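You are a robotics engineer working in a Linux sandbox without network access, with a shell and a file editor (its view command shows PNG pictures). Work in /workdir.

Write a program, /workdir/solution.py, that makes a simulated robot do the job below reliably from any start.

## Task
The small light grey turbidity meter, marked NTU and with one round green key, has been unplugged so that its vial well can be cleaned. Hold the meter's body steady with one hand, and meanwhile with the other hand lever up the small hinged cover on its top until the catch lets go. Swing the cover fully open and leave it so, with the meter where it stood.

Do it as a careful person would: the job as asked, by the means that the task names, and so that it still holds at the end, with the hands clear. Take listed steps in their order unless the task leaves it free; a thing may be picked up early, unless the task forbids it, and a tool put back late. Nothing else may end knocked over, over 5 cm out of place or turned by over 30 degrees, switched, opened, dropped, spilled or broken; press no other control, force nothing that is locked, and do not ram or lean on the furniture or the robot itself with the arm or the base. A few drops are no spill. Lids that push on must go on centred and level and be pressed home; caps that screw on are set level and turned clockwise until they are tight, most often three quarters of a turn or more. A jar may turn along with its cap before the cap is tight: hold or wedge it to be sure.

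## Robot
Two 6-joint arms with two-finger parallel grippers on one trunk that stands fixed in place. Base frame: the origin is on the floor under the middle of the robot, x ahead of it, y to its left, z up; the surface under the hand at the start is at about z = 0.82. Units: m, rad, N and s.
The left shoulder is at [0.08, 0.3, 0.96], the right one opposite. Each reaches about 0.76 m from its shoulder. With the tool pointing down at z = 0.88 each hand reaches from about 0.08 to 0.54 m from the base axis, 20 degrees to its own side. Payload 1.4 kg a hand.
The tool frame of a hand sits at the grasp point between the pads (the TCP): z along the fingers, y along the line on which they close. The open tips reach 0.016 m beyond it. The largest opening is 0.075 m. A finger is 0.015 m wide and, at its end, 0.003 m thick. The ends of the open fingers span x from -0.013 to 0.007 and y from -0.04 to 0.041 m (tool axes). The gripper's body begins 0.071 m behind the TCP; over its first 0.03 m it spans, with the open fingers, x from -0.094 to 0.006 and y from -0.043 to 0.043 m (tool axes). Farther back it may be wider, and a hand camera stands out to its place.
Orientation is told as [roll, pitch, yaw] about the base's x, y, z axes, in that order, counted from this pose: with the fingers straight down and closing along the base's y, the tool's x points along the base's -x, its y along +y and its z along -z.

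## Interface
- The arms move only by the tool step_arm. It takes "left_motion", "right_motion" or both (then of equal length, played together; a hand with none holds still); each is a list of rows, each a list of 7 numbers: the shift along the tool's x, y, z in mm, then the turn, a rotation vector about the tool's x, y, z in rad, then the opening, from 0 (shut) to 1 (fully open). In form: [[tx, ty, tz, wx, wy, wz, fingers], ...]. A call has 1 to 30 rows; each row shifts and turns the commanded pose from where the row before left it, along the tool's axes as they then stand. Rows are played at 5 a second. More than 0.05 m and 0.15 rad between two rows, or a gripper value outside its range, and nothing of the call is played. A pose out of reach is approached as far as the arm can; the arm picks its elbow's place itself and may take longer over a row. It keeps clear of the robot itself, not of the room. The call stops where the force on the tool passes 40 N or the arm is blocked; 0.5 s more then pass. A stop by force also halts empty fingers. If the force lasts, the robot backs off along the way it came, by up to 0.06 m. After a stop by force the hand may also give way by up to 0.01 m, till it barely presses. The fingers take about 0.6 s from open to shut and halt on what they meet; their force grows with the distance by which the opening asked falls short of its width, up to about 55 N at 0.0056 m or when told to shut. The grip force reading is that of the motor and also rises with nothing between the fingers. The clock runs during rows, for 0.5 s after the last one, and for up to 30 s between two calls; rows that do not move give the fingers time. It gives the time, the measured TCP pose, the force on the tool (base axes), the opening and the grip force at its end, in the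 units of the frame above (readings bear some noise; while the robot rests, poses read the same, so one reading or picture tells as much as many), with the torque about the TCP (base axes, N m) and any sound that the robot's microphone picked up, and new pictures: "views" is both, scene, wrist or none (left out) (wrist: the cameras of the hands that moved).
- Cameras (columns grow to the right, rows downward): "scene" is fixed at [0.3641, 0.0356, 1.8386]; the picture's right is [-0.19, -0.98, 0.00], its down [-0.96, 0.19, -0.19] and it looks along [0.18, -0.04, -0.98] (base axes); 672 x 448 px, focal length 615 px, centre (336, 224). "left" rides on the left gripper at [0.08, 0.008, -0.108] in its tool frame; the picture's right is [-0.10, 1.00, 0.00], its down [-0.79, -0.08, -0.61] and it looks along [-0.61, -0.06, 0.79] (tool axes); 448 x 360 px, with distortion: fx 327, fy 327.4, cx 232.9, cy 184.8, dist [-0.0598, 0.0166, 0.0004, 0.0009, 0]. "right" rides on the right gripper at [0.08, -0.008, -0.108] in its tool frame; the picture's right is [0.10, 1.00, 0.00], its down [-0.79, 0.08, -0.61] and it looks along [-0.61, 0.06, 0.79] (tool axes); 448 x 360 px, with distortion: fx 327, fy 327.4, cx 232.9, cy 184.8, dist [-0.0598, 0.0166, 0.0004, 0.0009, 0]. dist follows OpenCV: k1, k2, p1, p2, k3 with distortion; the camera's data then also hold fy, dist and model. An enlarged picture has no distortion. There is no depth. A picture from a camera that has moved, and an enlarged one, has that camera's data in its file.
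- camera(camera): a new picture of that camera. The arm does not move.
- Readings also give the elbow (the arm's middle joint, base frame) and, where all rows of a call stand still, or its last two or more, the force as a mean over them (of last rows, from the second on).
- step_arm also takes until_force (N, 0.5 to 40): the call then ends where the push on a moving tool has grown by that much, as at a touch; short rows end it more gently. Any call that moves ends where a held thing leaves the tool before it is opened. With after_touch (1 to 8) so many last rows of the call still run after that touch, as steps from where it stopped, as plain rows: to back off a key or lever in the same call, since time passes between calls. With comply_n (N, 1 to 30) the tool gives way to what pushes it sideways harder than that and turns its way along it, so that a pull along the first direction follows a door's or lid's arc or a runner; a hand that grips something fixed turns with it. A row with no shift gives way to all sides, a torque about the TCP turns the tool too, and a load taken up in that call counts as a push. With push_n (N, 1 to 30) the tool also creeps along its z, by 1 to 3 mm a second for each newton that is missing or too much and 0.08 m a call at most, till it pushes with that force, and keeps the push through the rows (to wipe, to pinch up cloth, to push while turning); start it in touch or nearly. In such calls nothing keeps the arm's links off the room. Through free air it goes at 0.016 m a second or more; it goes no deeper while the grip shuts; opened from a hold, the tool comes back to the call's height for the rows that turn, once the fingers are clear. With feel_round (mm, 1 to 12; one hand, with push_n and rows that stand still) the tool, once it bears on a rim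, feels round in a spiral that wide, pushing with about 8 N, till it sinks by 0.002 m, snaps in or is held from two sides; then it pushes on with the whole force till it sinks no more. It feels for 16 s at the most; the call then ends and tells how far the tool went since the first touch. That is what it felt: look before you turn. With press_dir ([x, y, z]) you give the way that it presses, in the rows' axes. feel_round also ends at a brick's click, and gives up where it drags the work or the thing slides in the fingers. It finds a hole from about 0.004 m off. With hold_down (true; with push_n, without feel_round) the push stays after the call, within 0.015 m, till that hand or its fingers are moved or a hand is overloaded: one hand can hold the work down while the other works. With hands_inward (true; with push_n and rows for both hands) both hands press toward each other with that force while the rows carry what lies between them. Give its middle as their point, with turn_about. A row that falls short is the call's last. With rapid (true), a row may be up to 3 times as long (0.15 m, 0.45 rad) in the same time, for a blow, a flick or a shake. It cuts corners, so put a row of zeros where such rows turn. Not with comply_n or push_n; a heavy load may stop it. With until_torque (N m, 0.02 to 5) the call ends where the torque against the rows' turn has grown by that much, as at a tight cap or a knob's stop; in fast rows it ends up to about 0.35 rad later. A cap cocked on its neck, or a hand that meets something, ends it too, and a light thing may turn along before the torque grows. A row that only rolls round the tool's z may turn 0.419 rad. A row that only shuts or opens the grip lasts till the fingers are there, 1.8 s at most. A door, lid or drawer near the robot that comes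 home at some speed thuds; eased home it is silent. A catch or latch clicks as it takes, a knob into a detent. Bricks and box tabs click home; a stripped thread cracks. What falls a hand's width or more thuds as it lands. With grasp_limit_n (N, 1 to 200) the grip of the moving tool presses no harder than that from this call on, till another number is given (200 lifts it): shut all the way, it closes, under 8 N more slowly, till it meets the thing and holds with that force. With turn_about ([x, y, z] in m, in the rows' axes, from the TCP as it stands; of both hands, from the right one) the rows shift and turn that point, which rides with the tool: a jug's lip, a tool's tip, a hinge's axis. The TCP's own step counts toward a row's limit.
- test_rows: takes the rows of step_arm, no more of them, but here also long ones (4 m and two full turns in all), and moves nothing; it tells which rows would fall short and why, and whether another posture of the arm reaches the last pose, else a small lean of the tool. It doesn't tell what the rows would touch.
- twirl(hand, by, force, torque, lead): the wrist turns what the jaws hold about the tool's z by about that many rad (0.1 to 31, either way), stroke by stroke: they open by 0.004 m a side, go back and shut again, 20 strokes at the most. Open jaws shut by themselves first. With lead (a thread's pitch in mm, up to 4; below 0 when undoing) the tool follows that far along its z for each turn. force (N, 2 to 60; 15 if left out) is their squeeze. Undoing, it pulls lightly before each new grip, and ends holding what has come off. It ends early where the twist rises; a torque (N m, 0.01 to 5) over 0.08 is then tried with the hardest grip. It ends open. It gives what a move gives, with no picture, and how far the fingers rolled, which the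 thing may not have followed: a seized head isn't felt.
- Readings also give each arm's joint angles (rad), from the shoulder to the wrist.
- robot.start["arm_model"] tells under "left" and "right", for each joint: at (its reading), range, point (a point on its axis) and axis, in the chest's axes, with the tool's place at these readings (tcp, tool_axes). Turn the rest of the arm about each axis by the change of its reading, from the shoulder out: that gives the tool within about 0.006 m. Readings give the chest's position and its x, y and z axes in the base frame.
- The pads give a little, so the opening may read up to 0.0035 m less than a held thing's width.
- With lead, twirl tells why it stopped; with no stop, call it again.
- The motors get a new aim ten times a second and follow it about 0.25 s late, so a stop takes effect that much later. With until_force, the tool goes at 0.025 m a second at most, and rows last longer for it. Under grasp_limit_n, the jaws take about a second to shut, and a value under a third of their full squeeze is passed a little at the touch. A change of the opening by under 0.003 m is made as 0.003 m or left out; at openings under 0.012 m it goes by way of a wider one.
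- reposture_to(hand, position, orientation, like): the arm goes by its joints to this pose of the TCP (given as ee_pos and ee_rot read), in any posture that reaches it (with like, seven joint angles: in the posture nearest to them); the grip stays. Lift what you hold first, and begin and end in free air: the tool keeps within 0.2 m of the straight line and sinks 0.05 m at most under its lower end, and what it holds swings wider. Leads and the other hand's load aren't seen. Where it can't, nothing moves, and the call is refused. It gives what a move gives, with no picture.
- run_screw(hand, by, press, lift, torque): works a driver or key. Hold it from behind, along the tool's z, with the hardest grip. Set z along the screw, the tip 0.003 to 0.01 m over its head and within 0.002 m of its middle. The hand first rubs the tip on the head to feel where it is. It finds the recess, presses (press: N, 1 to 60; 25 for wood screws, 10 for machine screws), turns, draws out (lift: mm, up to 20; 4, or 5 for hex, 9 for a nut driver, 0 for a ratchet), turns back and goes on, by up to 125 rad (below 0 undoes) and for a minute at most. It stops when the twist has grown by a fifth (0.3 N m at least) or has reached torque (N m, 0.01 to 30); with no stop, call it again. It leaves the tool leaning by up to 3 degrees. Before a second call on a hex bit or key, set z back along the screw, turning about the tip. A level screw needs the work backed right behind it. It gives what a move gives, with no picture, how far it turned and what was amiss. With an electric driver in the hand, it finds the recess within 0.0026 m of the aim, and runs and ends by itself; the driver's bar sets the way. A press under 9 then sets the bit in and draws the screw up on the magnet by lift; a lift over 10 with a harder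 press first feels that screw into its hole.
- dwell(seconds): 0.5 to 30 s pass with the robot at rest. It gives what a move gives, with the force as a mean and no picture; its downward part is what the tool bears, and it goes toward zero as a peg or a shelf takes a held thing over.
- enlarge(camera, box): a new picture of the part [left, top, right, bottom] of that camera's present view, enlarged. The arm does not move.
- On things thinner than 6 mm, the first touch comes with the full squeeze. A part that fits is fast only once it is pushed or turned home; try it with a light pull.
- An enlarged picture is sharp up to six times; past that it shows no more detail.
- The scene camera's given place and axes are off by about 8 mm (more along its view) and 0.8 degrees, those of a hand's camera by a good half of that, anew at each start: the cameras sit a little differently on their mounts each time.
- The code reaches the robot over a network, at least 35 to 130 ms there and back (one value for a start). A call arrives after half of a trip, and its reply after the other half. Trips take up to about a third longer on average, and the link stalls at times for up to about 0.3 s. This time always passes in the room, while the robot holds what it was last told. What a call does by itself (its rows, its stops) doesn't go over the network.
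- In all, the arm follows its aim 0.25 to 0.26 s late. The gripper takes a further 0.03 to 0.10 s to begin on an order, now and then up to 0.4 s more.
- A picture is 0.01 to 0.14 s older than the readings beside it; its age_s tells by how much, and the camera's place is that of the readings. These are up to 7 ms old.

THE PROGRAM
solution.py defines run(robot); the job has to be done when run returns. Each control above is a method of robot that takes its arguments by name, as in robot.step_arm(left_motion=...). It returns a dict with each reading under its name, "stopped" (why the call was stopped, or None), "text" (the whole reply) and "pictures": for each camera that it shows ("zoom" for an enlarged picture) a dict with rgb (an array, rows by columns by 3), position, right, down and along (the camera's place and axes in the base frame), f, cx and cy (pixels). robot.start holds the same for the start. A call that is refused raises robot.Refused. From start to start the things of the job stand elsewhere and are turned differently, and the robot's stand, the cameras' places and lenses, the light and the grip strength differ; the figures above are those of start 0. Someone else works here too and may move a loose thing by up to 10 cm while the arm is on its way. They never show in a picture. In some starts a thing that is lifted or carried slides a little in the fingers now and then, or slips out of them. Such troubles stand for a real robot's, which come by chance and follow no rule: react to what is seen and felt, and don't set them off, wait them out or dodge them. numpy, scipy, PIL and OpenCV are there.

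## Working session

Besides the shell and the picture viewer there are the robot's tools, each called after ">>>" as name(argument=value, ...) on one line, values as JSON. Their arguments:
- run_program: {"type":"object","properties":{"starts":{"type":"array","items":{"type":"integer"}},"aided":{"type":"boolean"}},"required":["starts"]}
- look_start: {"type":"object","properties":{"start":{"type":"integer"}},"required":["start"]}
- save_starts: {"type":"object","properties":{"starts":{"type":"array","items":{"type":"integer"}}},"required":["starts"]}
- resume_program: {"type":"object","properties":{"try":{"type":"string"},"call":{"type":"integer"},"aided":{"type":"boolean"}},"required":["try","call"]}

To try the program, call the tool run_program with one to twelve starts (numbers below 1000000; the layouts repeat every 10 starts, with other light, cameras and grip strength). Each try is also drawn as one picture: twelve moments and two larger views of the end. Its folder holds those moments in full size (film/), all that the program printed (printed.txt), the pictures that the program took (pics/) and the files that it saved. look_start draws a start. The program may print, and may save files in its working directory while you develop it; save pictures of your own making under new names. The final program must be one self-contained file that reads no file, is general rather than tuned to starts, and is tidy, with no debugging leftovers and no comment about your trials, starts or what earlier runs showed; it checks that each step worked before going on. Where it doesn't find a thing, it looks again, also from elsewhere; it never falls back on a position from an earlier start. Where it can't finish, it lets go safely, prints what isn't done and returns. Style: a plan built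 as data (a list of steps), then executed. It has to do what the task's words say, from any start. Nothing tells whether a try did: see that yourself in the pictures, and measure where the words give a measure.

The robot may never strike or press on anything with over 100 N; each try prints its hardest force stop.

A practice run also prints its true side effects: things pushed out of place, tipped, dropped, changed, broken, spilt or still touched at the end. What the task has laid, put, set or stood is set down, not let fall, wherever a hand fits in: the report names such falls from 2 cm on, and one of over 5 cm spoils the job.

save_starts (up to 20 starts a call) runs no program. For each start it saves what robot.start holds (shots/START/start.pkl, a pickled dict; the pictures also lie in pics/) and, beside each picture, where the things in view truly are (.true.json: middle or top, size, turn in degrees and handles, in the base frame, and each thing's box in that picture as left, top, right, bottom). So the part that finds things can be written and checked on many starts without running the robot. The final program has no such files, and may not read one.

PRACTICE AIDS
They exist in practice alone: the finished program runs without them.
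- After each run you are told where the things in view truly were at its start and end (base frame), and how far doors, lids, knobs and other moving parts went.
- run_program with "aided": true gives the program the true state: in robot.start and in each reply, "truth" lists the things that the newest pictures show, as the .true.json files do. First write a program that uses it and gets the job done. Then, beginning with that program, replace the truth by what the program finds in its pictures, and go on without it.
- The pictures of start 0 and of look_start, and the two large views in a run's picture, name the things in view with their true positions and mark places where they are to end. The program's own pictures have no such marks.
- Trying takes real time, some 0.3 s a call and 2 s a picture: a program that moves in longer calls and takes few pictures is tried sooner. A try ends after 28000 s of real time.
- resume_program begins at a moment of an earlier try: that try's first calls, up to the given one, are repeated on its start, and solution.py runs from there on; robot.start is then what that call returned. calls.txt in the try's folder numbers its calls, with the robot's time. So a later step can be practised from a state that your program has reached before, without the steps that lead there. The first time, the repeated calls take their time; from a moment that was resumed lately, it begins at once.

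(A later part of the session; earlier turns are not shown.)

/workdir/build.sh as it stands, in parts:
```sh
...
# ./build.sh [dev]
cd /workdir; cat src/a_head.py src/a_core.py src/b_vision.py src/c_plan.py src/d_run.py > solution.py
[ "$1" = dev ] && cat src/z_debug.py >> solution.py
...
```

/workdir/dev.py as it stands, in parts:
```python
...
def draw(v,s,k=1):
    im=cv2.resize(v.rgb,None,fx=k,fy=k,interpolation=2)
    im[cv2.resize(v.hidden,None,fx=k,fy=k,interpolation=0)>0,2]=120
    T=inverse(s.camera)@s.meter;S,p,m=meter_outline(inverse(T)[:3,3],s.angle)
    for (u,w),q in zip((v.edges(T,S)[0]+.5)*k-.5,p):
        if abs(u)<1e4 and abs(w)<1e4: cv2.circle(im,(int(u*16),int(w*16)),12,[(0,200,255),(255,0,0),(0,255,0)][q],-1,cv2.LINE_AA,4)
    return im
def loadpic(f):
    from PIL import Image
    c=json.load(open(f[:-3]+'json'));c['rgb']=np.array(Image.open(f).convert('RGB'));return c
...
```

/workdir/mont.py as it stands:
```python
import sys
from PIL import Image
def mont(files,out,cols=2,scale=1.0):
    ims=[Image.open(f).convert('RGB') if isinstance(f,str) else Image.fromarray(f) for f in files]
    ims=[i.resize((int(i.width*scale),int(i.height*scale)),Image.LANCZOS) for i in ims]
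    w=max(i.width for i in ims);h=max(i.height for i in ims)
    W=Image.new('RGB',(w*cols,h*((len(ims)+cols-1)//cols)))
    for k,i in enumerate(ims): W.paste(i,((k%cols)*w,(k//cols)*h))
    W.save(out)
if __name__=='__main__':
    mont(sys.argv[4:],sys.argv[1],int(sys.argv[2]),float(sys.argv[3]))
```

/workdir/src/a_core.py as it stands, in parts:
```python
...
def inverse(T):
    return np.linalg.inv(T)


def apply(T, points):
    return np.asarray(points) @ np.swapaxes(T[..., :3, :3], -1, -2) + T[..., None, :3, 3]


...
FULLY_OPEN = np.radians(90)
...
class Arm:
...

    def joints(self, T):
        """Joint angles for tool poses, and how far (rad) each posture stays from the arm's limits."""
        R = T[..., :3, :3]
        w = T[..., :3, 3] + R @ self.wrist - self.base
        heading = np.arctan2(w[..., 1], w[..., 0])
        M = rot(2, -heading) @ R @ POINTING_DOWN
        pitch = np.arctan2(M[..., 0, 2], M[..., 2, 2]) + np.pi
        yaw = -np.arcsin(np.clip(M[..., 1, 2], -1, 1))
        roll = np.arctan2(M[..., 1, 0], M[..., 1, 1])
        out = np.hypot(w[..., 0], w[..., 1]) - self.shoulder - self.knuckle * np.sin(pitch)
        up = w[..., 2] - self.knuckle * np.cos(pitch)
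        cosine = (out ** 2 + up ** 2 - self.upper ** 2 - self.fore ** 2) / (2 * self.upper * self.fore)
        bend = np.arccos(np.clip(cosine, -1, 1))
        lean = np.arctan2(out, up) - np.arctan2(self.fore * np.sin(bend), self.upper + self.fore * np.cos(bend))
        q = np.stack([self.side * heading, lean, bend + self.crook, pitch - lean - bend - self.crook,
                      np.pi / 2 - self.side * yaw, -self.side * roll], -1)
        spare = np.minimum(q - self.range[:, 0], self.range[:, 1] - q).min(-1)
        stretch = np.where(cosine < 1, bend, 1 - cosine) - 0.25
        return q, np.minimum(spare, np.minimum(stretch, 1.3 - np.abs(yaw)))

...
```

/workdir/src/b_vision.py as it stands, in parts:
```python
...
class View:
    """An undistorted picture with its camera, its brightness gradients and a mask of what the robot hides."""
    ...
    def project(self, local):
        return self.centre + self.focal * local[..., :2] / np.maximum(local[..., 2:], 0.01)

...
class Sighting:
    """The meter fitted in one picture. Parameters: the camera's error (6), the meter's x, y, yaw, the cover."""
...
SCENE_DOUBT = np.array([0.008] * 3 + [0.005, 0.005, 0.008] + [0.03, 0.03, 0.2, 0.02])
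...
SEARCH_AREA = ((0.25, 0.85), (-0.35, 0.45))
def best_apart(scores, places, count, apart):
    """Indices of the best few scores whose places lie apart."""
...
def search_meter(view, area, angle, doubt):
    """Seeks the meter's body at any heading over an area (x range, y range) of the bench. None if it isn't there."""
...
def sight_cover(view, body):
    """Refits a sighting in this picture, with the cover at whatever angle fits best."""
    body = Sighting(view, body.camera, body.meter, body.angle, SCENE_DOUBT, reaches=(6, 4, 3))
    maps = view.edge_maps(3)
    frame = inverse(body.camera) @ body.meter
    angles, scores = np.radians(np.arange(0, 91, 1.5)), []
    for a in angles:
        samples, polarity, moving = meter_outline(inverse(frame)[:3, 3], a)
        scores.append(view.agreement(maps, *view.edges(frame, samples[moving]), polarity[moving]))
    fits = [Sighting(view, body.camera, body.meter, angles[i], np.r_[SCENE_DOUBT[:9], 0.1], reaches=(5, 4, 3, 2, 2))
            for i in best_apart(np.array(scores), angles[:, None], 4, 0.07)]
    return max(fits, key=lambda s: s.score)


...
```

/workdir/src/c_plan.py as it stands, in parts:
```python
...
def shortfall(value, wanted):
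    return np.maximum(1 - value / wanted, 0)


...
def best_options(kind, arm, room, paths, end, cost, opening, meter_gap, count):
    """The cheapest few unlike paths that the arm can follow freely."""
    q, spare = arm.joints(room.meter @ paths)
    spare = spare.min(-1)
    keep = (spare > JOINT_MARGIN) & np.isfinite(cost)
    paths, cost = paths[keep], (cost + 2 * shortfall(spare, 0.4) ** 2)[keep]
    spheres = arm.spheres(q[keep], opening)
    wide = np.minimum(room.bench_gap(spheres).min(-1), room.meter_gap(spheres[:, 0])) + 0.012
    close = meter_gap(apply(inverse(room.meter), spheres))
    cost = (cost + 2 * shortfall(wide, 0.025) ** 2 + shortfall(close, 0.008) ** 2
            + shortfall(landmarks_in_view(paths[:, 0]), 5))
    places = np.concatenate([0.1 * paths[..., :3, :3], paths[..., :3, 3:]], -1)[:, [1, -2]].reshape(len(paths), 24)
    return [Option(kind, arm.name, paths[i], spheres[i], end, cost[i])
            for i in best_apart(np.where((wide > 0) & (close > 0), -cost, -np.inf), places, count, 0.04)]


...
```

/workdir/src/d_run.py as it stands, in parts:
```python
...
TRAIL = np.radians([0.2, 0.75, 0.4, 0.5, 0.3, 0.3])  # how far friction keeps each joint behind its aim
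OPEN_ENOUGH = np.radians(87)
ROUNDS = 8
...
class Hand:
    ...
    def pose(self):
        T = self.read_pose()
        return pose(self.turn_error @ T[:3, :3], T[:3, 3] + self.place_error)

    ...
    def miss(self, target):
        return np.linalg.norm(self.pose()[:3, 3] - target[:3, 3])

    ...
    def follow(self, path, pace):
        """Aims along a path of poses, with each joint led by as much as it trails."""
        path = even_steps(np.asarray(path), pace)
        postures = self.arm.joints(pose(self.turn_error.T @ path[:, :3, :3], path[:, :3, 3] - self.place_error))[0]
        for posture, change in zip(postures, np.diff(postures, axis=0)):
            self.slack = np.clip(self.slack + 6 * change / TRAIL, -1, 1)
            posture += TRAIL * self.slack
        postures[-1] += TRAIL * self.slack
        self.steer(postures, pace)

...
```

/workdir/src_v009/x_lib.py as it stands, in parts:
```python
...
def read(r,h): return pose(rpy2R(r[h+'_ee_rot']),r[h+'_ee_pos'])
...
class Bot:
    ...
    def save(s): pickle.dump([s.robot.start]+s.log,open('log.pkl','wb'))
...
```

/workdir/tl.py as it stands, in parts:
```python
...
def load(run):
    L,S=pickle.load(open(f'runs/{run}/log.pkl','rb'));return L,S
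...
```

```bash
cd /workdir && cat > tsum.py <<'EOF'
import sys,re,glob
for f in sorted(sum((glob.glob(f'runs/{a}/debug.txt') for a in sys.argv[1:]),[])):
    L=open(f).read().split('\n');print('==',f.split('/')[1])
    sup=[float(re.search(r'sup ([\d.]+)',l)[1]) for l in L if l.startswith('      sight')]
    n=[int(re.search(r' n (\d+)',l)[1]) for l in L if l.startswith('      sight')]
    print('  sight sup min',min(sup),'n min',min(n),'| mount',[l.split()[3] for l in L if 'mount #' in l],'| cover',[l.split()[-1] for l in L if 'cover #' in l])
    for l in L:
        if any(k in l for k in (' hold_down',' swing','Setback','Not done')): print('  ',re.sub(r't\d+ cpu[\d.]+ ','',l)[:150])
        elif 'come_over' in l: print('  ',re.sub(r't\d+ cpu[\d.]+ ','',l).split(' q ')[0],end=';')
EOF
python tsum.py '014_*'
cat > ttrail.py <<'EOF'
from dev import *
np.set_printoptions(precision=2,suppress=True,linewidth=220)
M=[m for f in glob.glob('runs/*/moves.pkl') for m in pickle.load(open(f,'rb')) if m[2] in ('approach','withdraw')]
s0,s1,q0,qt,q1=[np.array([m[k] for m in M]) for k in (3,4,5,6,7)]
print(len(M))
for j in range(6):
    ds=(s1-s0)[:,j];miss=(qt-q1)[:,j]*57.3;big=np.abs(qt-q0)[:,j]*57.3>0.4
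    rev=big&(np.abs(ds)>1.5);same=big&(np.abs(ds)<.2);half=big&(np.abs(ds)>.7)&(np.abs(ds)<1.3)
    f=lambda k:f'n {k.sum()} mean {(miss*np.sign(qt-q0)[:,j])[k].mean():.2f} sd {(miss*np.sign(qt-q0)[:,j])[k].std():.2f}' if k.any() else '-'
    print(j,'rev',f(rev),'| half',f(half),'| same',f(same),'| small sd',miss[~big].std().round(2))
    if j in (1,2):
        print('   ',np.polyfit(q0[rev,1],(miss*np.sign(ds))[rev],1))
EOF
python ttrail.py
```

```text
== 014_start21
  sight sup min 0.68 n min 238 | mount ['0.76', '0.73'] | cover ['0.1', '35.7', '90.3']
    16 come_over left hold end 0 cost 0.44;    29 hold_down left tip [-0.081 -0.06   0.063] d [0.001] F [-2.9 -1.6  9.9]
    31 come_over right grip end 35 cost 5.37;    46 swing right w 0.0088 F [-10.   -2.5  -1.3] holdF [-2.8 -1.3 10.9] angle 35
    65 come_over right hold end 36 cost 0.23;    80 hold_down right tip [ 0.07  -0.045  0.068] d [0.001] F [-1.3  0.9 11.3]
    81 come_over left push end 90 cost 0.66;    90 swing left w 0.0 F [-10.2   3.   -0.8] holdF [-2.9  1.5 10.8] angle 90
== 014_start22
  sight sup min 0.71 n min 200 | mount ['0.73', '0.76'] | cover ['0.1', '33.6', '90.4']
    14 come_over left hold end 0 cost 0.16;    28 hold_down left tip [-0.068 -0.042  0.071] d [0.002] F [-5.9  0.2 11.1]
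    30 come_over right grip end 35 cost 4.76;    49 swing right w 0.0085 F [-8.9 -2.1 -1. ] holdF [-5.8  0.5 10.6] angle 35
    68 come_over right hold end 34 cost 0.29;    83 hold_down right tip [ 0.068 -0.039  0.072] d [0.002] F [-4.9  0.8  9.9]
    84 come_over left push end 90 cost 0.38;    97 swing left w 0.0003 F [ 8.3 -4.2  3.7] holdF [-4.4  1.   9.8] angle 90
== 014_start24
  sight sup min 0.73 n min 289 | mount ['0.76', '0.75'] | cover ['0.2', '87.7']
    16 come_over left hold end 0 cost 0.16;    29 hold_down left tip [ 0.068 -0.041  0.068] d [-0.] F [2.1 2.8 9.9]
    31 come_over right grip end 90 cost 1.36;    53 swing right w 0.0085 F [ 9.4 10.  -2.7] holdF [ 4.   2.5 11.3] angle 90
== 014_start25
  sight sup min 0.75 n min 174 | mount ['0.76', '0.78'] | cover ['0.2', '45.8', '90.4']
    16 come_over left hold end 0 cost 0.32;    29 hold_down left tip [-0.065 -0.041  0.068] d [-0.001] F [ 0.5  3.6 10. ]
    31 come_over right grip end 48 cost 2.51;    52 swing right w 0.0089 F [3.8 4.1 0.8] holdF [ 0.3  3.5 10.7] angle 48
    71 come_over right hold end 46 cost 0.78;    86 hold_down right tip [ 0.078 -0.061  0.06 ] d [-0.001] F [-1.3  1.  11. ]
    87 come_over left push end 90 cost 0.24;    97 swing left w 0.0 F [-6.6  5.8 -0.9] holdF [-2.   2.6 10. ] angle 90
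== 014_start26
  sight sup min 0.7 n min 276 | mount ['0.72', '0.77'] | cover ['-0.0', '40.0', '90.3']
    16 come_over right hold end 0 cost 0.44;    30 hold_down right tip [ 0.076 -0.06   0.061] d [-0.] F [-2.7  1.6 10.5]
    32 come_over left grip end 35 cost 4.77;    49 swing left w 0.0086 F [ 2.4 -1.8  1.4] holdF [-3.3  0.2 10.8] angle 35
    67 come_over right hold end 40 cost 0.61;    80 hold_down right tip [ 0.078 -0.063  0.061] d [-0.] F [-5.7 -0.1 10.4]
    82 come_over left push end 90 cost 0.26;    96 swing left w 0.0 F [-3.2  0.1  3.5] holdF [-4.   0.4  9.5] angle 90
== 014_start27
  sight sup min 0.71 n min 337 | mount ['0.76', '0.79'] | cover ['-0.1', '90.6']
    16 come_over right hold end 0 cost 1.07;    30 hold_down right tip [-0.081  0.091  0.045] d [0.] F [-1.  -0.5 10.6]
    32 come_over left grip end 90 cost 0.71;    51 swing left w 0.0086 F [10.9 -7.3  1.7] holdF [-1.5 -1.6 10.6] angle 90
240
0 rev n 3 mean 0.04 sd 0.08 | half n 2 mean -0.16 sd 0.03 | same n 44 mean -0.03 sd 0.16 | small sd 0.11
1 rev n 25 mean 0.05 sd 0.58 | half n 17 mean -0.24 sd 0.75 | same n 127 mean 0.01 sd 0.57 | small sd 0.3
    [ 1.66 -1.  ]
2 rev n 38 mean 0.37 sd 1.64 | half n 21 mean 0.39 sd 1.39 | same n 142 mean 0.03 sd 0.64 | small sd 1.65
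    [ 1.48 -0.57]
3 rev n 42 mean -0.17 sd 0.81 | half n 22 mean -0.42 sd 0.75 | same n 154 mean 0.04 sd 0.57 | small sd 0.59
4 rev n 1 mean 0.01 sd 0.00 | half n 1 mean -0.19 sd 0.00 | same n 39 mean -0.04 sd 0.21 | small sd 0.17
5 rev n 13 mean -0.10 sd 0.24 | half n 3 mean 0.03 sd 0.15 | same n 39 mean -0.01 sd 0.20 | small sd 0.19
```

```bash
cd /workdir && python - <<'EOF'
from dev import *
import re
ims=[]
for r in ('014_start24','014_start27'):
    fs=sorted(glob.glob(f'runs/{r}/pics/*_scene.png'))[-1];fz=sorted(glob.glob(f'runs/{r}/pics/*_zoom.png'))[-1]
    v=View(loadpic(fs));b=search_meter(v,SEARCH_AREA,FULLY_OPEN,SCENE_DOUBT);z=View(loadpic(fz));c=sight_cover(z,b)
    print(r,np.degrees(b.angle),np.degrees(c.angle),np.degrees(np.sqrt(c.covariance[9,9])),c.matched[c.on_cover].mean())
    for a in (86,88,90,92):
        s=Sighting(z,c.camera,c.meter,np.radians(a),np.r_[SCENE_DOUBT[:9],1e-4],reaches=(3,2,2));print('  ',a,round(s.score,1),s.matched[s.on_cover].mean().round(2))
    u=z.project(apply(inverse(c.camera)@c.meter,[[0,.1,.12]]))[0].astype(int)*3
    ims.append(draw(z,c,3)[max(u[1]-200,0):u[1]+200,max(u[0]-250,0):u[0]+250][:400,:500])
from PIL import Image
Image.fromarray(np.hstack([cv2.resize(i,(500,400)) for i in ims])).save('/tmp/m.png')
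EOF
grep -h -A6 "press #.*\[0. 0. 0.\]" runs/014_start2[126]/debug.txt | grep follow | head -0; for r in 21 22 25 26; do grep -A7 -m1 "check_pinch" runs/014_start$r/debug.txt | grep "follow\|press" | cut -c9-110 | head -5; echo; done
```

```text
014_start24 90.4169939205604 87.71960897744323 0.48758431797452906 0.4393331384256451
   86 357.9 0.42
   88 365.0 0.44
   90 373.8 0.49
   92 365.2 0.45
014_start27 89.9053730609385 90.59327644652284 0.4533099787418991 0.6103411679455082
   86 363.7 0.4
   88 369.5 0.41
   90 406.8 0.59
   92 388.3 0.53
press #47 right [0. 0. 0.] moved [-0.8  0.6  0.1] lead [ 0.8 -0.6 -0.1] F [-0.4 -0.3  0.3]
follow #49 right want [3.8 0.3 0.7] miss [-0.3  1.   0.3] 0.2deg F [-7.4 -2.4 -2. ]
follow #50 right want [-4.7 -5.7  5.5] miss [ 0.5 -0.5 -2.6] 0.2deg F [6.3 4.3 2.8]
follow #51 right want [-5.5 -4.2  8.4] miss [-1.8 -1.  -2.6] 0.7deg F [5.7 3.6 1.6]
follow #52 right want [-4.9 -5.3 10.3] miss [1.  1.2 2.8] 0.7deg F [6.2 3.1 1.6]

press #50 right [0. 0. 0.] moved [-1.2  0.4  0.3] lead [ 1.2 -0.4 -0.3] F [-3.7 -1.2 -2.6]
follow #52 right want [ 3.3 -0.5 -0.8] miss [ 0.9 -0.5  3.5] 0.4deg F [-2.7 -0.7 -0.2]
follow #53 right want [-3.3 -5.1  3.1] miss [-2.5 -0.1 -8.6] 1.1deg F [ 2.7  1.8 -1. ]
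follow #54 right want [ 0.1 -5.5 15.2] miss [ 0.7 -0.1  9.6] 1.1deg F [-6.1 -2.2 -4.6]
follow #55 right want [-3.9 -7.4 -0.8] miss [ 1.  -0.2  0.5] 0.3deg F [3.8 2.  1.8]

press #53 right [0. 0. 0.] moved [-0.6  1.1 -0.2] lead [ 0.6 -1.1  0.2] F [-0.1  1.1  0.4]
follow #55 right want [ 0.3 -3.4 -0. ] miss [-0.6 -1.5 -0.6] 0.3deg F [6.2 3.1 1.6]
follow #56 right want [-4.5 -2.7  6.7] miss [-0.   0.  -1.1] 0.3deg F [ 2.   1.3 -0.3]
follow #57 right want [-5.  -4.3  7.3] miss [0.3 0.3 1. ] 0.3deg F [5.6 3.  1.5]
follow #58 right want [-7.1 -5.9  7.1] miss [1.  0.5 1.6] 0.3deg F [3.6 1.9 0.6]

press #50 left [0. 0. 0.] moved [10.9 -4.8 28.8] lead [-10.9   4.8 -28.8] F [1.5 0.1 4.5]
follow #52 left want [ 9.4 -2.5 10.1] miss [-1.8  1.5  0.6] 0.5deg F [ 5.7 -2.1 -0.2]
follow #53 left want [-3.   0.7  6.7] miss [-3.1  0.2 -9. ] 1.0deg F [-1.4  0.2 -0.9]
follow #54 left want [-1.7  1.9 16.3] miss [-2.9  0.5 -2.8] 0.9deg F [-4.6  0.4 -1.4]
follow #55 left want [-3.5  2.4 12.5] miss [ 3.1 -1.7 31.3] 4.5deg F [-4.4  0.6  0.7]
```

View /tmp/m.png

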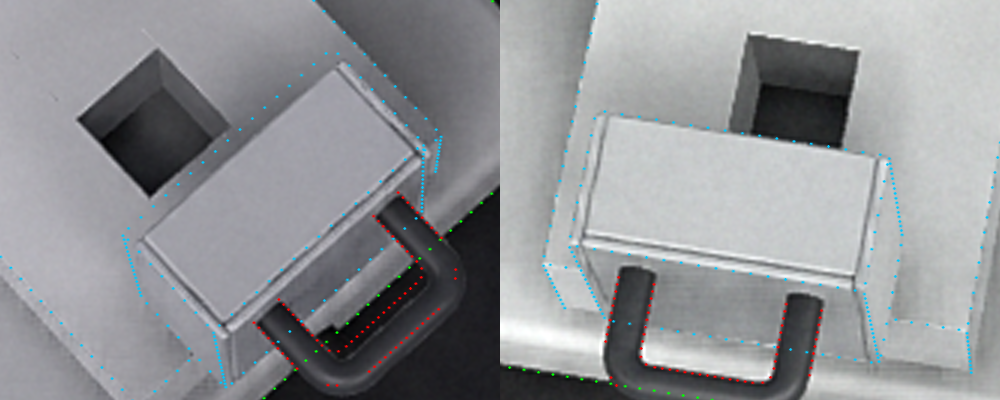

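```bash
cd /workdir && sed -n '/come_over left grip/,/withdraw left/p' runs/014_start26/debug.txt | cut -c1-150 | grep -v "sight #"; python - <<'EOF'
from dev import *
np.set_printoptions(precision=1,suppress=True,linewidth=220)
for r,a,b in (('014_start26',46,57),('014_start22',47,56)):
  for m in pickle.load(open(f'runs/{r}/moves.pkl','rb')):
    if a<=m[0]<=b: print(m[0],'slack',m[3],'>',m[4],'q0',m[5]*57.3,'want',(m[6]-m[5])*57.3,'got',(m[7]-m[5])*57.3)
EOF
```

```text
 32 t74 cpu0.0 come_over left grip end 35 cost 4.77 q [0.33  0.452 0.    1.295 0.785 1.532 1.756]
 33 t74 cpu1.4 sight left perr [-3.3 -2.  11.8] rerr [-2.2 -3.   1.5]
        follow #34 left want [ 2.6  0.1 -9.7] miss [ 1.6 -0.8 -0.8] 0.4deg F [ 1.7 -2.1  1.7]
        follow #35 left want [ 1.   0.9 -8.9] miss [0.9 1.6 1.6] 0.4deg F [-3.4  1.5  0. ]
        follow #36 left want [  1.7  -1.5 -11.3] miss [ 0.2 -0.9  0. ] 0.4deg F [-2.1  1.1  0.2]
        follow #37 left want [ 2.5  1.  -9.7] miss [-0.7  0.8  2.4] 0.4deg F [-0.4  0.2  2.2]
 37 t82 cpu0.0 approach left miss [-0.7  0.8  2.4]
 38 t82 cpu0.7 sight left perr [-3.8 -4.1 11.8] rerr [-2.3 -3.   1.3]
 38 t82 cpu0.0 approach left miss [-1.2 -1.2  2.4]
        follow #39 left want [ 5.8 -1.9 -8.9] miss [ 0.2 -0.1 -1.8] 0.1deg F [-2.3  0.9 -0.9]
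        follow #40 left want [ 5.7 -1.8 -7.1] miss [-0.2 -0.4  0.4] 0.2deg F [-5.5  2.  -1.6]
        follow #41 left want [ 6.  -1.5 -9.2] miss [-0.5  0.4  0.2] 0.0deg F [-5.7  1.1 -0.2]
 41 t87 cpu0.0 approach left miss [-0.5  0.4  0.2]
 42 t87 cpu0.7 sight left perr [-3.6 -3.6 11.3] rerr [-2.4 -3.   1.4]
 42 t87 cpu0.0 approach left miss [-0.3  0.9 -0.2]
 42 t87 cpu0.0 check_holds  
 44 t92 cpu0.0 pinch left w 0.0086 F [-5.6  0.6  0.5] holdF [-2.3  0.9 10.4] angle 0
        follow #45 left want [41.3 -5.2 21.6] miss [-17.5   2.5  -3.8] 3.9deg F [-9.7  2.7 -0.2]
        follow #46 left want [22.4 -3.   4.9] miss [-15.4   1.9  -2.3] 3.3deg F [-9.9  2.9 -0.7]
        follow #47 left want [20.2 -2.4  3.4] miss [-14.2   1.6  -1.4] 3.0deg F [-5.   0.9  1.5]
        follow #48 left want [19.1 -2.1  2.5] miss [-15.4   2.3 -11.3] 4.6deg F [0.7 0.4 2.6]
        follow #49 left want [20.2 -2.8 12.4] miss [-15.9   3.2 -27.8] 6.2deg F [ 2.4 -1.8  1.4]
 49 t99 cpu0.0 swing left w 0.0086 F [ 2.4 -1.8  1.4] holdF [-3.3  0.2 10.8] angle 35
 49 t99 cpu0.0 check_pinch left w 0.0086 F [ 2.4 -1.8  1.4] holdF [-3.3  0.2 10.8] angle 35
        press #50 left [0. 0. 0.] moved [10.9 -4.8 28.8] lead [-10.9   4.8 -28.8] F [1.5 0.1 4.5]
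        follow #52 left want [ 9.4 -2.5 10.1] miss [-1.8  1.5  0.6] 0.5deg F [ 5.7 -2.1 -0.2]
        follow #53 left want [-3.   0.7  6.7] miss [-3.1  0.2 -9. ] 1.0deg F [-1.4  0.2 -0.9]
        follow #54 left want [-1.7  1.9 16.3] miss [-2.9  0.5 -2.8] 0.9deg F [-4.6  0.4 -1.4]
        follow #55 left want [-3.5  2.4 12.5] miss [ 3.1 -1.7 31.3] 4.5deg F [-4.4  0.6  0.7]
        follow #56 left want [-8.5  4.   6.8] miss [-16.7   4.4 -26.4] 3.3deg F [ 4.2 -1.1  0.6]
 56 t110 cpu0.0 withdraw left 
46 slack [-1.  1. -1.  1. -1. -1.] > [-1.  1. -1.  1. -1. -1.] q0 [17.5 47.5 45.7 58.2 86.5 97.3] want [-0.2  3.2 -5.  -2.   0.6  0.2] got [-0.1  2.2 -4.2  1.5 -0.  -0.2]
47 slack [-1.  1. -1.  1. -1. -1.] > [-1.  1. -1.  1. -1. -1.] q0 [17.4 49.7 41.4 59.7 86.4 97.2] want [-0.2  3.6 -5.8 -1.   0.6  0.2] got [-0.1  2.4 -4.7  1.9 -0.  -0.1]
48 slack [-1.  1. -1.  1. -1. -1.] > [-1.  1. -1.  1. -1. -1.] q0 [17.3 52.1 36.8 61.6 86.4 97. ] want [-0.2  4.5 -7.7  0.3  0.6  0.3] got [-0.2  5.2 -8.6  5.1 -0.2 -0.1]
49 slack [-1.  1. -1.  1. -1. -1.] > [-1.  1. -1.  1. -1. -1.] q0 [17.1 57.3 28.1 66.7 86.2 96.9] want [ -0.1   6.9 -14.4   2.9   0.7   0.3] got [ -0.2   6.9 -10.7   5.4  -0.1  -0.2]
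52 slack [0. 0. 0. 0. 0. 0.] > [-0.8 -1.   0.  -1.   0.8 -1. ] q0 [17.  64.5 13.8 72.4 86.1 97. ] want [-0.  -0.4  0.  -2.1  0.  -0.5] got [-0.1 -3.4  5.8 -5.5  0.1 -0.4]
53 slack [-0.8 -1.   0.  -1.   0.8 -1. ] > [-1.  1. -1.  1. -1. -1.] q0 [16.9 61.1 19.5 66.9 86.2 96.5] want [-0.   2.  -5.8  4.3 -0.1 -0.1] got [-0.  -0.3  0.5  1.4 -0.4 -0.3]
54 slack [-1.  1. -1.  1. -1. -1.] > [-1.  1. -1.  1.  1.  1.] q0 [16.9 60.8 20.  68.3 85.8 96.2] want [-0.1  1.3 -6.2  3.9  0.3  0.1] got [-0.  -0.9 -1.5  2.2  0.3  0.5]
55 slack [-1.  1. -1.  1.  1.  1.] > [-1. -1.  1. -1. -1. -1.] q0 [16.9 59.9 18.4 70.5 86.1 96.7] want [-0.2 -2.4  2.  -0.4 -0.1 -0.5] got [-0.1 -1.8 -4.7  1.3 -0.1 -0.9]
56 slack [-1. -1.  1. -1. -1. -1.] > [-1. -1.  1.  1. -1.  1.] q0 [16.8 58.2 13.8 71.7 86.  95.9] want [-0.1 -1.3  0.   5.7 -0.   0.3] got [-0.1 -3.9  8.4  3.2 -0.   0.5]
57 slack [-1. -1.  1.  1. -1.  1.] > [-1. -1.  1. -1.  1. -1.] q0 [16.7 54.2 22.2 75.  86.  96.4] want [-17.  -91.2 114.8 -48.9   4.1 -99.3] got [-16.6 -90.5 116.7 -50.8   4.9 -99.1]
47 slack [-1.  1. -1.  1. -1. -1.] > [-1.  1. -1.  1. -1. -1.] q0 [ 26.8  43.5  50.6  53.5  64.5 -58.9] want [-0.8  2.4 -3.8 -3.   1.1 -3.4] got [-0.4  1.7 -3.5  1.2 -0.  -0.3]
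48 slack [-1.  1. -1.  1. -1. -1.] > [-1.  1. -1.  1. -1. -1.] q0 [ 26.4  45.2  47.   54.8  64.5 -59.2] want [-0.7  2.6 -3.9 -2.3  1.  -3.3] got [-0.3  1.8 -3.7  1.7 -0.1 -0.4]
49 slack [-1.  1. -1.  1. -1. -1.] > [-1.  1. -1.  1. -1. -1.] q0 [ 26.1  47.1  43.3  56.4  64.4 -59.6] want [-0.7  2.9 -4.4 -1.9  0.9 -3.2] got [-0.3  2.  -4.   1.9 -0.  -0.2]
52 slack [0. 0. 0. 0. 0. 0.] > [-1.  1. -1.  1. -1. -1.] q0 [ 25.9  49.1  38.9  58.6  64.3 -59.6] want [-0.2  1.9 -3.4  1.8 -0.2 -0.2] got [-0.3  2.  -4.3  2.2 -0.  -0.1]
53 slack [-1.  1. -1.  1. -1. -1.] > [-1. -1.  1.  1. -1. -1.] q0 [ 25.6  51.1  34.6  60.9  64.3 -59.7] want [-0.4 -1.3  1.6  0.3 -0.4 -0.5] got [-0.2 -1.4  3.2 -0.2 -0.1 -0.6]
54 slack [-1. -1.  1.  1. -1. -1.] > [-1. -1. -1.  1. -1. -1.] q0 [ 25.4  49.7  37.9  60.7  64.1 -60.3] want [-0.6 -1.1 -1.2  1.3 -0.5 -0.4] got [-0.7 -1.5 -2.1  1.6 -0.6 -0.2]
55 slack [-1. -1. -1.  1. -1. -1.] > [-1. -1.  1.  1. -1. -1.] q0 [ 24.7  48.1  35.7  62.3  63.5 -60.5] want [-0.6 -0.9  1.3  1.  -0.3 -0.8] got [-0.6 -0.4  0.2  1.6 -0.2 -1.1]
56 slack [-1. -1.  1.  1. -1. -1.] > [-1. -1. -1.  1. -1. -1.] q0 [ 24.1  47.7  36.   63.9  63.3 -61.6] want [ -0.5   7.1 -22.2  15.3  -0.3  -0.2] got [ -0.6   3.4 -15.6  11.5  -0.4   0. ]
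```

```bash
cd /workdir && python - <<'EOF'
p='src/a_core.py';s=open(p).read()
s=s.replace('''    def joints(self, T):
        """Joint angles for tool poses, and how far (rad) each posture stays from the arm's limits."""''','''    def joints(self, T, least_bend=0.0):
        """Joint angles for tool poses, and how far each posture stays from the arm's limits (rad, or 0.1 m)."""''')
s=s.replace("bend = np.arccos(np.clip(cosine, -1, 1))","bend = np.arccos(np.clip(cosine, -1, np.cos(least_bend)))")
s=s.replace("stretch = np.where(cosine < 1, bend, 1 - cosine) - 0.25","stretch = (self.upper + self.fore - np.hypot(out, up) - 0.004) / 0.1")
open(p,'w').write(s)
p='src/c_plan.py';s=open(p).read()
s=s.replace("(cost + 2 * shortfall(spare, 0.4) ** 2)[keep]","(cost + 2.5 * shortfall(spare, 0.4) ** 2)[keep]")
open(p,'w').write(s)
p='src/d_run.py';s=open(p).read()
s=s.replace("OPEN_ENOUGH =","LEAST_BEND = 0.42  # of the elbow: with a straighter one the arm strays from its aim\nOPEN_ENOUGH =")
s=s.replace('''        postures = self.arm.joints(pose(self.turn_error.T @ path[:, :3, :3], path[:, :3, 3] - self.place_error))[0]
''','''        as_read = pose(self.turn_error.T @ path[:, :3, :3], path[:, :3, 3] - self.place_error)
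        postures = self.arm.joints(as_read, LEAST_BEND)[0]
''')
open(p,'w').write(s)
p='src/b_vision.py';s=open(p).read()
s=s.replace('''    fits = [Sighting(view, body.camera, body.meter, angles[i], np.r_[SCENE_DOUBT[:9], 0.1], reaches=(5, 4, 3, 2, 2))
            for i in best_apart(np.array(scores), angles[:, None], 4, 0.07)]
''','''    guesses = [0.0, FULLY_OPEN, *angles[best_apart(np.array(scores), angles[:, None], 6, 0.04)]]
    doubt = np.r_[SCENE_DOUBT[:9], 0.1]
    fits = [Sighting(view, body.camera, body.meter, a, doubt, reaches=(4, 3, 2, 2)) for a in guesses]
''')
open(p,'w').write(s)
EOF
cat > tcover.py <<'EOF'
from dev import *
for d in sorted(glob.glob('runs/0*_start*')):
    if d<'runs/008': continue
    o=[]
    for fz in sorted(glob.glob(f'{d}/pics/*_zoom.png')):
        k=int(os.path.basename(fz)[:3]);fs=f'{d}/pics/{k-1:03d}_scene.png'
        b=search_meter(View(loadpic(fs)),SEARCH_AREA,0.5,SCENE_DOUBT)
        o.append(None if b is None else round(np.degrees(sight_cover(View(loadpic(fz)),b).angle),1))
    if o: print(d,*o)
EOF
(python tcover.py > /tmp/cover.txt 2>&1; python tcov.py 0 0 80 > /tmp/cov0.txt 2>&1) ; cat /tmp/cover.txt /tmp/cov0.txt
```

```text
runs/008_start3 0.1 90.5
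runs/009_start1 -0.1 34.6 90.0
runs/009_start5 0.4 44.9 90.6
runs/009_start8 3.8 2.1 46.2 89.0
runs/009_start9 0.2 25.3
runs/011_start0 0.3 90.6
runs/011_start8 3.9 90.7
runs/011_start9 0.2 32.4 90.4
runs/014_start21 0.1 35.7 90.3
runs/014_start22 0.1 33.6 90.4
runs/014_start24 -0.1 90.6
runs/014_start25 0.1 45.8 90.4
runs/014_start26 -0.0 40.1 90.3
runs/014_start27 1.2 90.5
0 of 80 fail; single 45 mean t 7.2448559403419495
```

```bash
cd /workdir && wc -l src/*.py && cat build.sh && cat src/a_head.py src/a_core.py
```

```text
  196 src/a_core.py
    7 src/a_head.py
  417 src/b_vision.py
  286 src/c_plan.py
  450 src/d_run.py
   21 src/e1.py
   36 src/e2.py
   31 src/e3.py
   35 src/e4.py
   26 src/e5.py
   76 src/x_lib.py
   85 src/z_debug.py
 1666 total
#!/bin/sh
# ./build.sh [dev]
cd /workdir; cat src/a_head.py src/a_core.py src/b_vision.py src/c_plan.py src/d_run.py > solution.py
[ "$1" = dev ] && cat src/z_debug.py >> solution.py
python3 -c "import ast;ast.parse(open('solution.py').read())"; wc -l solution.py
"""Opens the turbidity meter's cover with one hand while the other hand holds the meter's body down.

The meter is found by fitting its outline to the scene picture, and each hand is then corrected by the same fit in
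its own camera's picture. The work goes in rounds: look, choose a hold and a stroke that both arms can reach, build
the list of steps, execute it, clear the hands. A stroke pinches the cover's handle and carries it along its arc;
where the arm cannot follow all the way, the next round pushes the raised cover on to its stop.
"""
from collections import namedtuple

import cv2
import numpy as np
from scipy.sparse.csgraph import dijkstra
from scipy.spatial.distance import cdist
from scipy.spatial.transform import Rotation, Slerp

BENCH_Z = 0.82
HANDS = ("left", "right")
FULL_OPENING = 0.075
POINTING_DOWN = np.diag([-1.0, 1.0, -1.0])


# ---------------------------------------------------------------- poses

def rot(axis, angle):
    """Rotation matrices about the x (0), y (1) or z (2) axis, for an array of angles."""
    angle = np.asarray(angle, float)
    i, j = (axis + 1) % 3, (axis + 2) % 3
    R = np.zeros(angle.shape + (3, 3))
    R[..., axis, axis] = 1
    R[..., i, i] = R[..., j, j] = np.cos(angle)
    R[..., j, i] = np.sin(angle)
    R[..., i, j] = -R[..., j, i]
    return R


def pose(R=np.eye(3), p=(0, 0, 0)):
    R, p = np.asarray(R, float), np.asarray(p, float)
    T = np.zeros(np.broadcast_shapes(R.shape[:-2], p.shape[:-1]) + (4, 4))
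    T[..., :3, :3], T[..., :3, 3], T[..., 3, 3] = R, p, 1
    return T


def inverse(T):
    return np.linalg.inv(T)


def apply(T, points):
    return np.asarray(points) @ np.swapaxes(T[..., :3, :3], -1, -2) + T[..., None, :3, 3]


def shifted(T, shift):
    return pose(T[..., :3, :3], T[..., :3, 3] + shift)


def turn_between(A, B):
    """Rotation vector, in base axes, that takes the axes of A to those of B."""
    return Rotation.from_matrix(B[:3, :3] @ A[:3, :3].T).as_rotvec()


def turn_matrix(vector):
    return Rotation.from_rotvec(vector).as_matrix()


def unit(v):
    return v / np.linalg.norm(v, axis=-1, keepdims=True)


# ---------------------------------------------------------------- the meter
# Meter frame: origin under its middle, x to the right of someone facing the keys, y to the rear.

PANEL_TOP, PANEL_SLOPE, DECK_Z = 0.083, 0.35, 0.045
PIVOT = np.array([0.0, 0.097, 0.089])
BAR = np.array([0.0, 0.040, 0.146])
BAR_HALF, BAR_RADIUS = 0.020, 0.0042
BAR_WAY = unit(np.cross(BAR - PIVOT, [1.0, 0.0, 0.0]))  # which way the bar sets off as the cover opens
TOWER = np.array([[-0.0543, 0.0057, 0.0], [0.0543, 0.1143, 0.085]])
COVER = np.array([[-0.0347, 0.0253, 0.0865], [0.0347, 0.0947, 0.1196]])
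DECK = np.array([[-0.1, 0.0, 0.004], [0.1, 0.125, DECK_Z]])
CONSOLE = np.array([[-0.1, -0.125, 0.004], [0.1, 0.005, PANEL_TOP]])
BOW = np.array([[-0.0245, 0.0355, 0.118], [0.0245, 0.0445, 0.1505]])
FULLY_OPEN = np.radians(90)


def on_panel(x, y, lift=0.0):
    return np.array([x, y, PANEL_TOP + PANEL_SLOPE * y + lift])


def cover_pose(angle):
    """Where the cover's points go, in the meter frame, when it is open by this angle."""
    R = rot(0, -np.asarray(angle))
    return pose(R, PIVOT - R @ PIVOT)


def box_distance(points, box):
    d = np.maximum(box[0] - points, points - box[1])
    return np.linalg.norm(np.maximum(d, 0), axis=-1) + np.minimum(d.max(-1), 0)


def body_distance(points):
    slope = (points[..., 2] - PANEL_TOP - PANEL_SLOPE * points[..., 1]) / np.hypot(1, PANEL_SLOPE)
    console = np.maximum(box_distance(points, CONSOLE), slope)
    return np.minimum(console, np.minimum(box_distance(points, DECK), box_distance(points, TOWER)))


# ---------------------------------------------------------------- the arms

# Spheres (x, y, z, radius) in the tool frame; a finger's y is counted from its pad.
FINGER = np.array([
    [0.003, 0.002, 0.014, 0.002], [-0.007, 0.002, 0.014, 0.002],
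    [0.003, 0.003, 0.000, 0.003], [-0.017, 0.003, 0.000, 0.003],
    [0.002, 0.005, -0.016, 0.006], [-0.013, 0.005, -0.016, 0.006], [-0.028, 0.005, -0.016, 0.006],
    [0.000, 0.009, -0.036, 0.010], [-0.022, 0.009, -0.036, 0.010], [-0.044, 0.008, -0.036, 0.009],
    [-0.002, 0.014, -0.058, 0.014], [-0.030, 0.014, -0.058, 0.014], [-0.058, 0.012, -0.058, 0.012],
    [-0.088, 0.010, -0.060, 0.010], [0.002, 0.036, -0.066, 0.009], [-0.088, 0.036, -0.066, 0.009]])
PALM = np.array(
    [[x, y, -0.079, 0.012] for x in (0.0, -0.044, -0.086) for y in (-0.034, 0.0, 0.034)]
    + [[-0.044, 0, z, 0.031] for z in (-0.105, -0.135, -0.166)]
    + [[-0.083, 0, -0.098, 0.018]]
    + [[x, 0, -0.118, 0.010] for x in (0.005, 0.030, 0.055)] + [[0.088, 0, -0.118, 0.024]])
CAMERA_AT = np.array([0.08, 0.0, -0.108])
CAMERA_ALONG = np.array([-0.61, 0.0, 0.79])
LINK_RADII = np.array([0.036, 0.042, 0.038, 0.036, 0.036, 0.036, 0.045, 0.04, 0.04])
RADII = np.r_[FINGER[:, 3], FINGER[:, 3], PALM[:, 3], LINK_RADII]
BEHIND_TCP = -np.r_[FINGER[:, 2], FINGER[:, 2], PALM[:, 2], -np.ones(len(LINK_RADII))]
NEAR_TIP, ON_FINGER = BEHIND_TCP < 0.02, BEHIND_TCP < 0.04


def gripper_spheres(T, opening):
    finger = FINGER[:, :3] + np.asarray(opening)[..., None, None] * [0, 0.5, 0]
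    return np.concatenate([apply(T, finger), apply(T, finger * [1, -1, 1]), apply(T, PALM[:, :3])], -2)


class Arm:
    """Closed-form kinematics of one arm, with its measures taken from the robot's arm model."""

    def __init__(self, name, start):
        model = start["arm_model"][name]
        point = np.array(model["point"]) + start["chest position"]
        axis, at = np.array(model["axis"]), model["at"]
        wrist = point[6] + axis[6] * ((point[5] - point[6]) @ axis[6])
        upper, fore = point[3] - point[1], point[4] - point[3]
        self.name = name
        self.side = np.sign(axis[0][2])
        self.base = np.r_[point[0][:2], point[1][2]]
        self.shoulder = np.linalg.norm(point[1] - self.base)
        self.upper, self.fore = np.linalg.norm(upper), np.linalg.norm(fore)
        self.knuckle = np.linalg.norm(wrist - point[4])
        self.crook = at[3] - np.arccos(unit(upper) @ unit(fore))
        self.wrist = np.array(model["tool_axes"]) @ (wrist - model["tcp"] - start["chest position"])
        self.range = np.delete(np.array(model["range"]), 2, axis=0)

    def joints(self, T, least_bend=0.0):
        """Joint angles for tool poses, and how far each posture stays from the arm's limits (rad, or 0.1 m)."""
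        R = T[..., :3, :3]
        w = T[..., :3, 3] + R @ self.wrist - self.base
        heading = np.arctan2(w[..., 1], w[..., 0])
        M = rot(2, -heading) @ R @ POINTING_DOWN
        pitch = np.arctan2(M[..., 0, 2], M[..., 2, 2]) + np.pi
        yaw = -np.arcsin(np.clip(M[..., 1, 2], -1, 1))
        roll = np.arctan2(M[..., 1, 0], M[..., 1, 1])
        out = np.hypot(w[..., 0], w[..., 1]) - self.shoulder - self.knuckle * np.sin(pitch)
        up = w[..., 2] - self.knuckle * np.cos(pitch)
        cosine = (out ** 2 + up ** 2 - self.upper ** 2 - self.fore ** 2) / (2 * self.upper * self.fore)
        bend = np.arccos(np.clip(cosine, -1, np.cos(least_bend)))
        lean = np.arctan2(out, up) - np.arctan2(self.fore * np.sin(bend), self.upper + self.fore * np.cos(bend))
        q = np.stack([self.side * heading, lean, bend + self.crook, pitch - lean - bend - self.crook,
                      np.pi / 2 - self.side * yaw, -self.side * roll], -1)
        spare = np.minimum(q - self.range[:, 0], self.range[:, 1] - q).min(-1)
        stretch = (self.upper + self.fore - np.hypot(out, up) - 0.004) / 0.1
        return q, np.minimum(spare, np.minimum(stretch, 1.3 - np.abs(yaw)))

    def chain(self, q):
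        """Tool poses for joint angles, and the centres of the spheres that cover the links."""
        H = rot(2, self.side * q[..., 0])

        def along(angle):
            return H[..., 0] * np.sin(angle)[..., None] + H[..., 2] * np.cos(angle)[..., None]

        pitch = q[..., 1] + q[..., 2] + q[..., 3]
        shoulder = self.base + self.shoulder * H[..., 0]
        elbow = shoulder + self.upper * along(q[..., 1])
        knuckle = elbow + self.fore * along(q[..., 1] + q[..., 2] - self.crook)
        wrist = knuckle + self.knuckle * along(pitch)
        R = (H @ rot(1, pitch - np.pi) @ rot(0, -self.side * (q[..., 4] - np.pi / 2))
             @ rot(2, -self.side * q[..., 5]) @ POINTING_DOWN)
        links = [wrist + 0.05 * along(pitch - np.pi / 2)]
        links += [knuckle + k * (elbow - knuckle) for k in np.linspace(0, 1, 6)]
        links += [elbow + k * (shoulder - elbow) for k in (0.3, 0.6)]
        return pose(R, wrist - R @ self.wrist), np.stack(links, -2)

    def spheres(self, q, opening):
        T, links = self.chain(q)
        return np.concatenate([gripper_spheres(T, opening), links], -2)


def limbs(spheres):
    """Splits an arm's spheres, with their radii, into roughly convex groups."""
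    n = len(FINGER)
    cuts = [0, n, 2 * n, 2 * n + 13, 2 * n + len(PALM), len(RADII) - 2, len(RADII)]
    groups = [np.arange(a, b) for a, b in zip(cuts, cuts[1:])]
    groups[0], groups[1] = groups[0][:-2], groups[1][:-2]
    groups[-1] = np.r_[groups[-1][0] - 1, groups[-1]]
    return [(spheres[g], RADII[g]) for g in groups]
```

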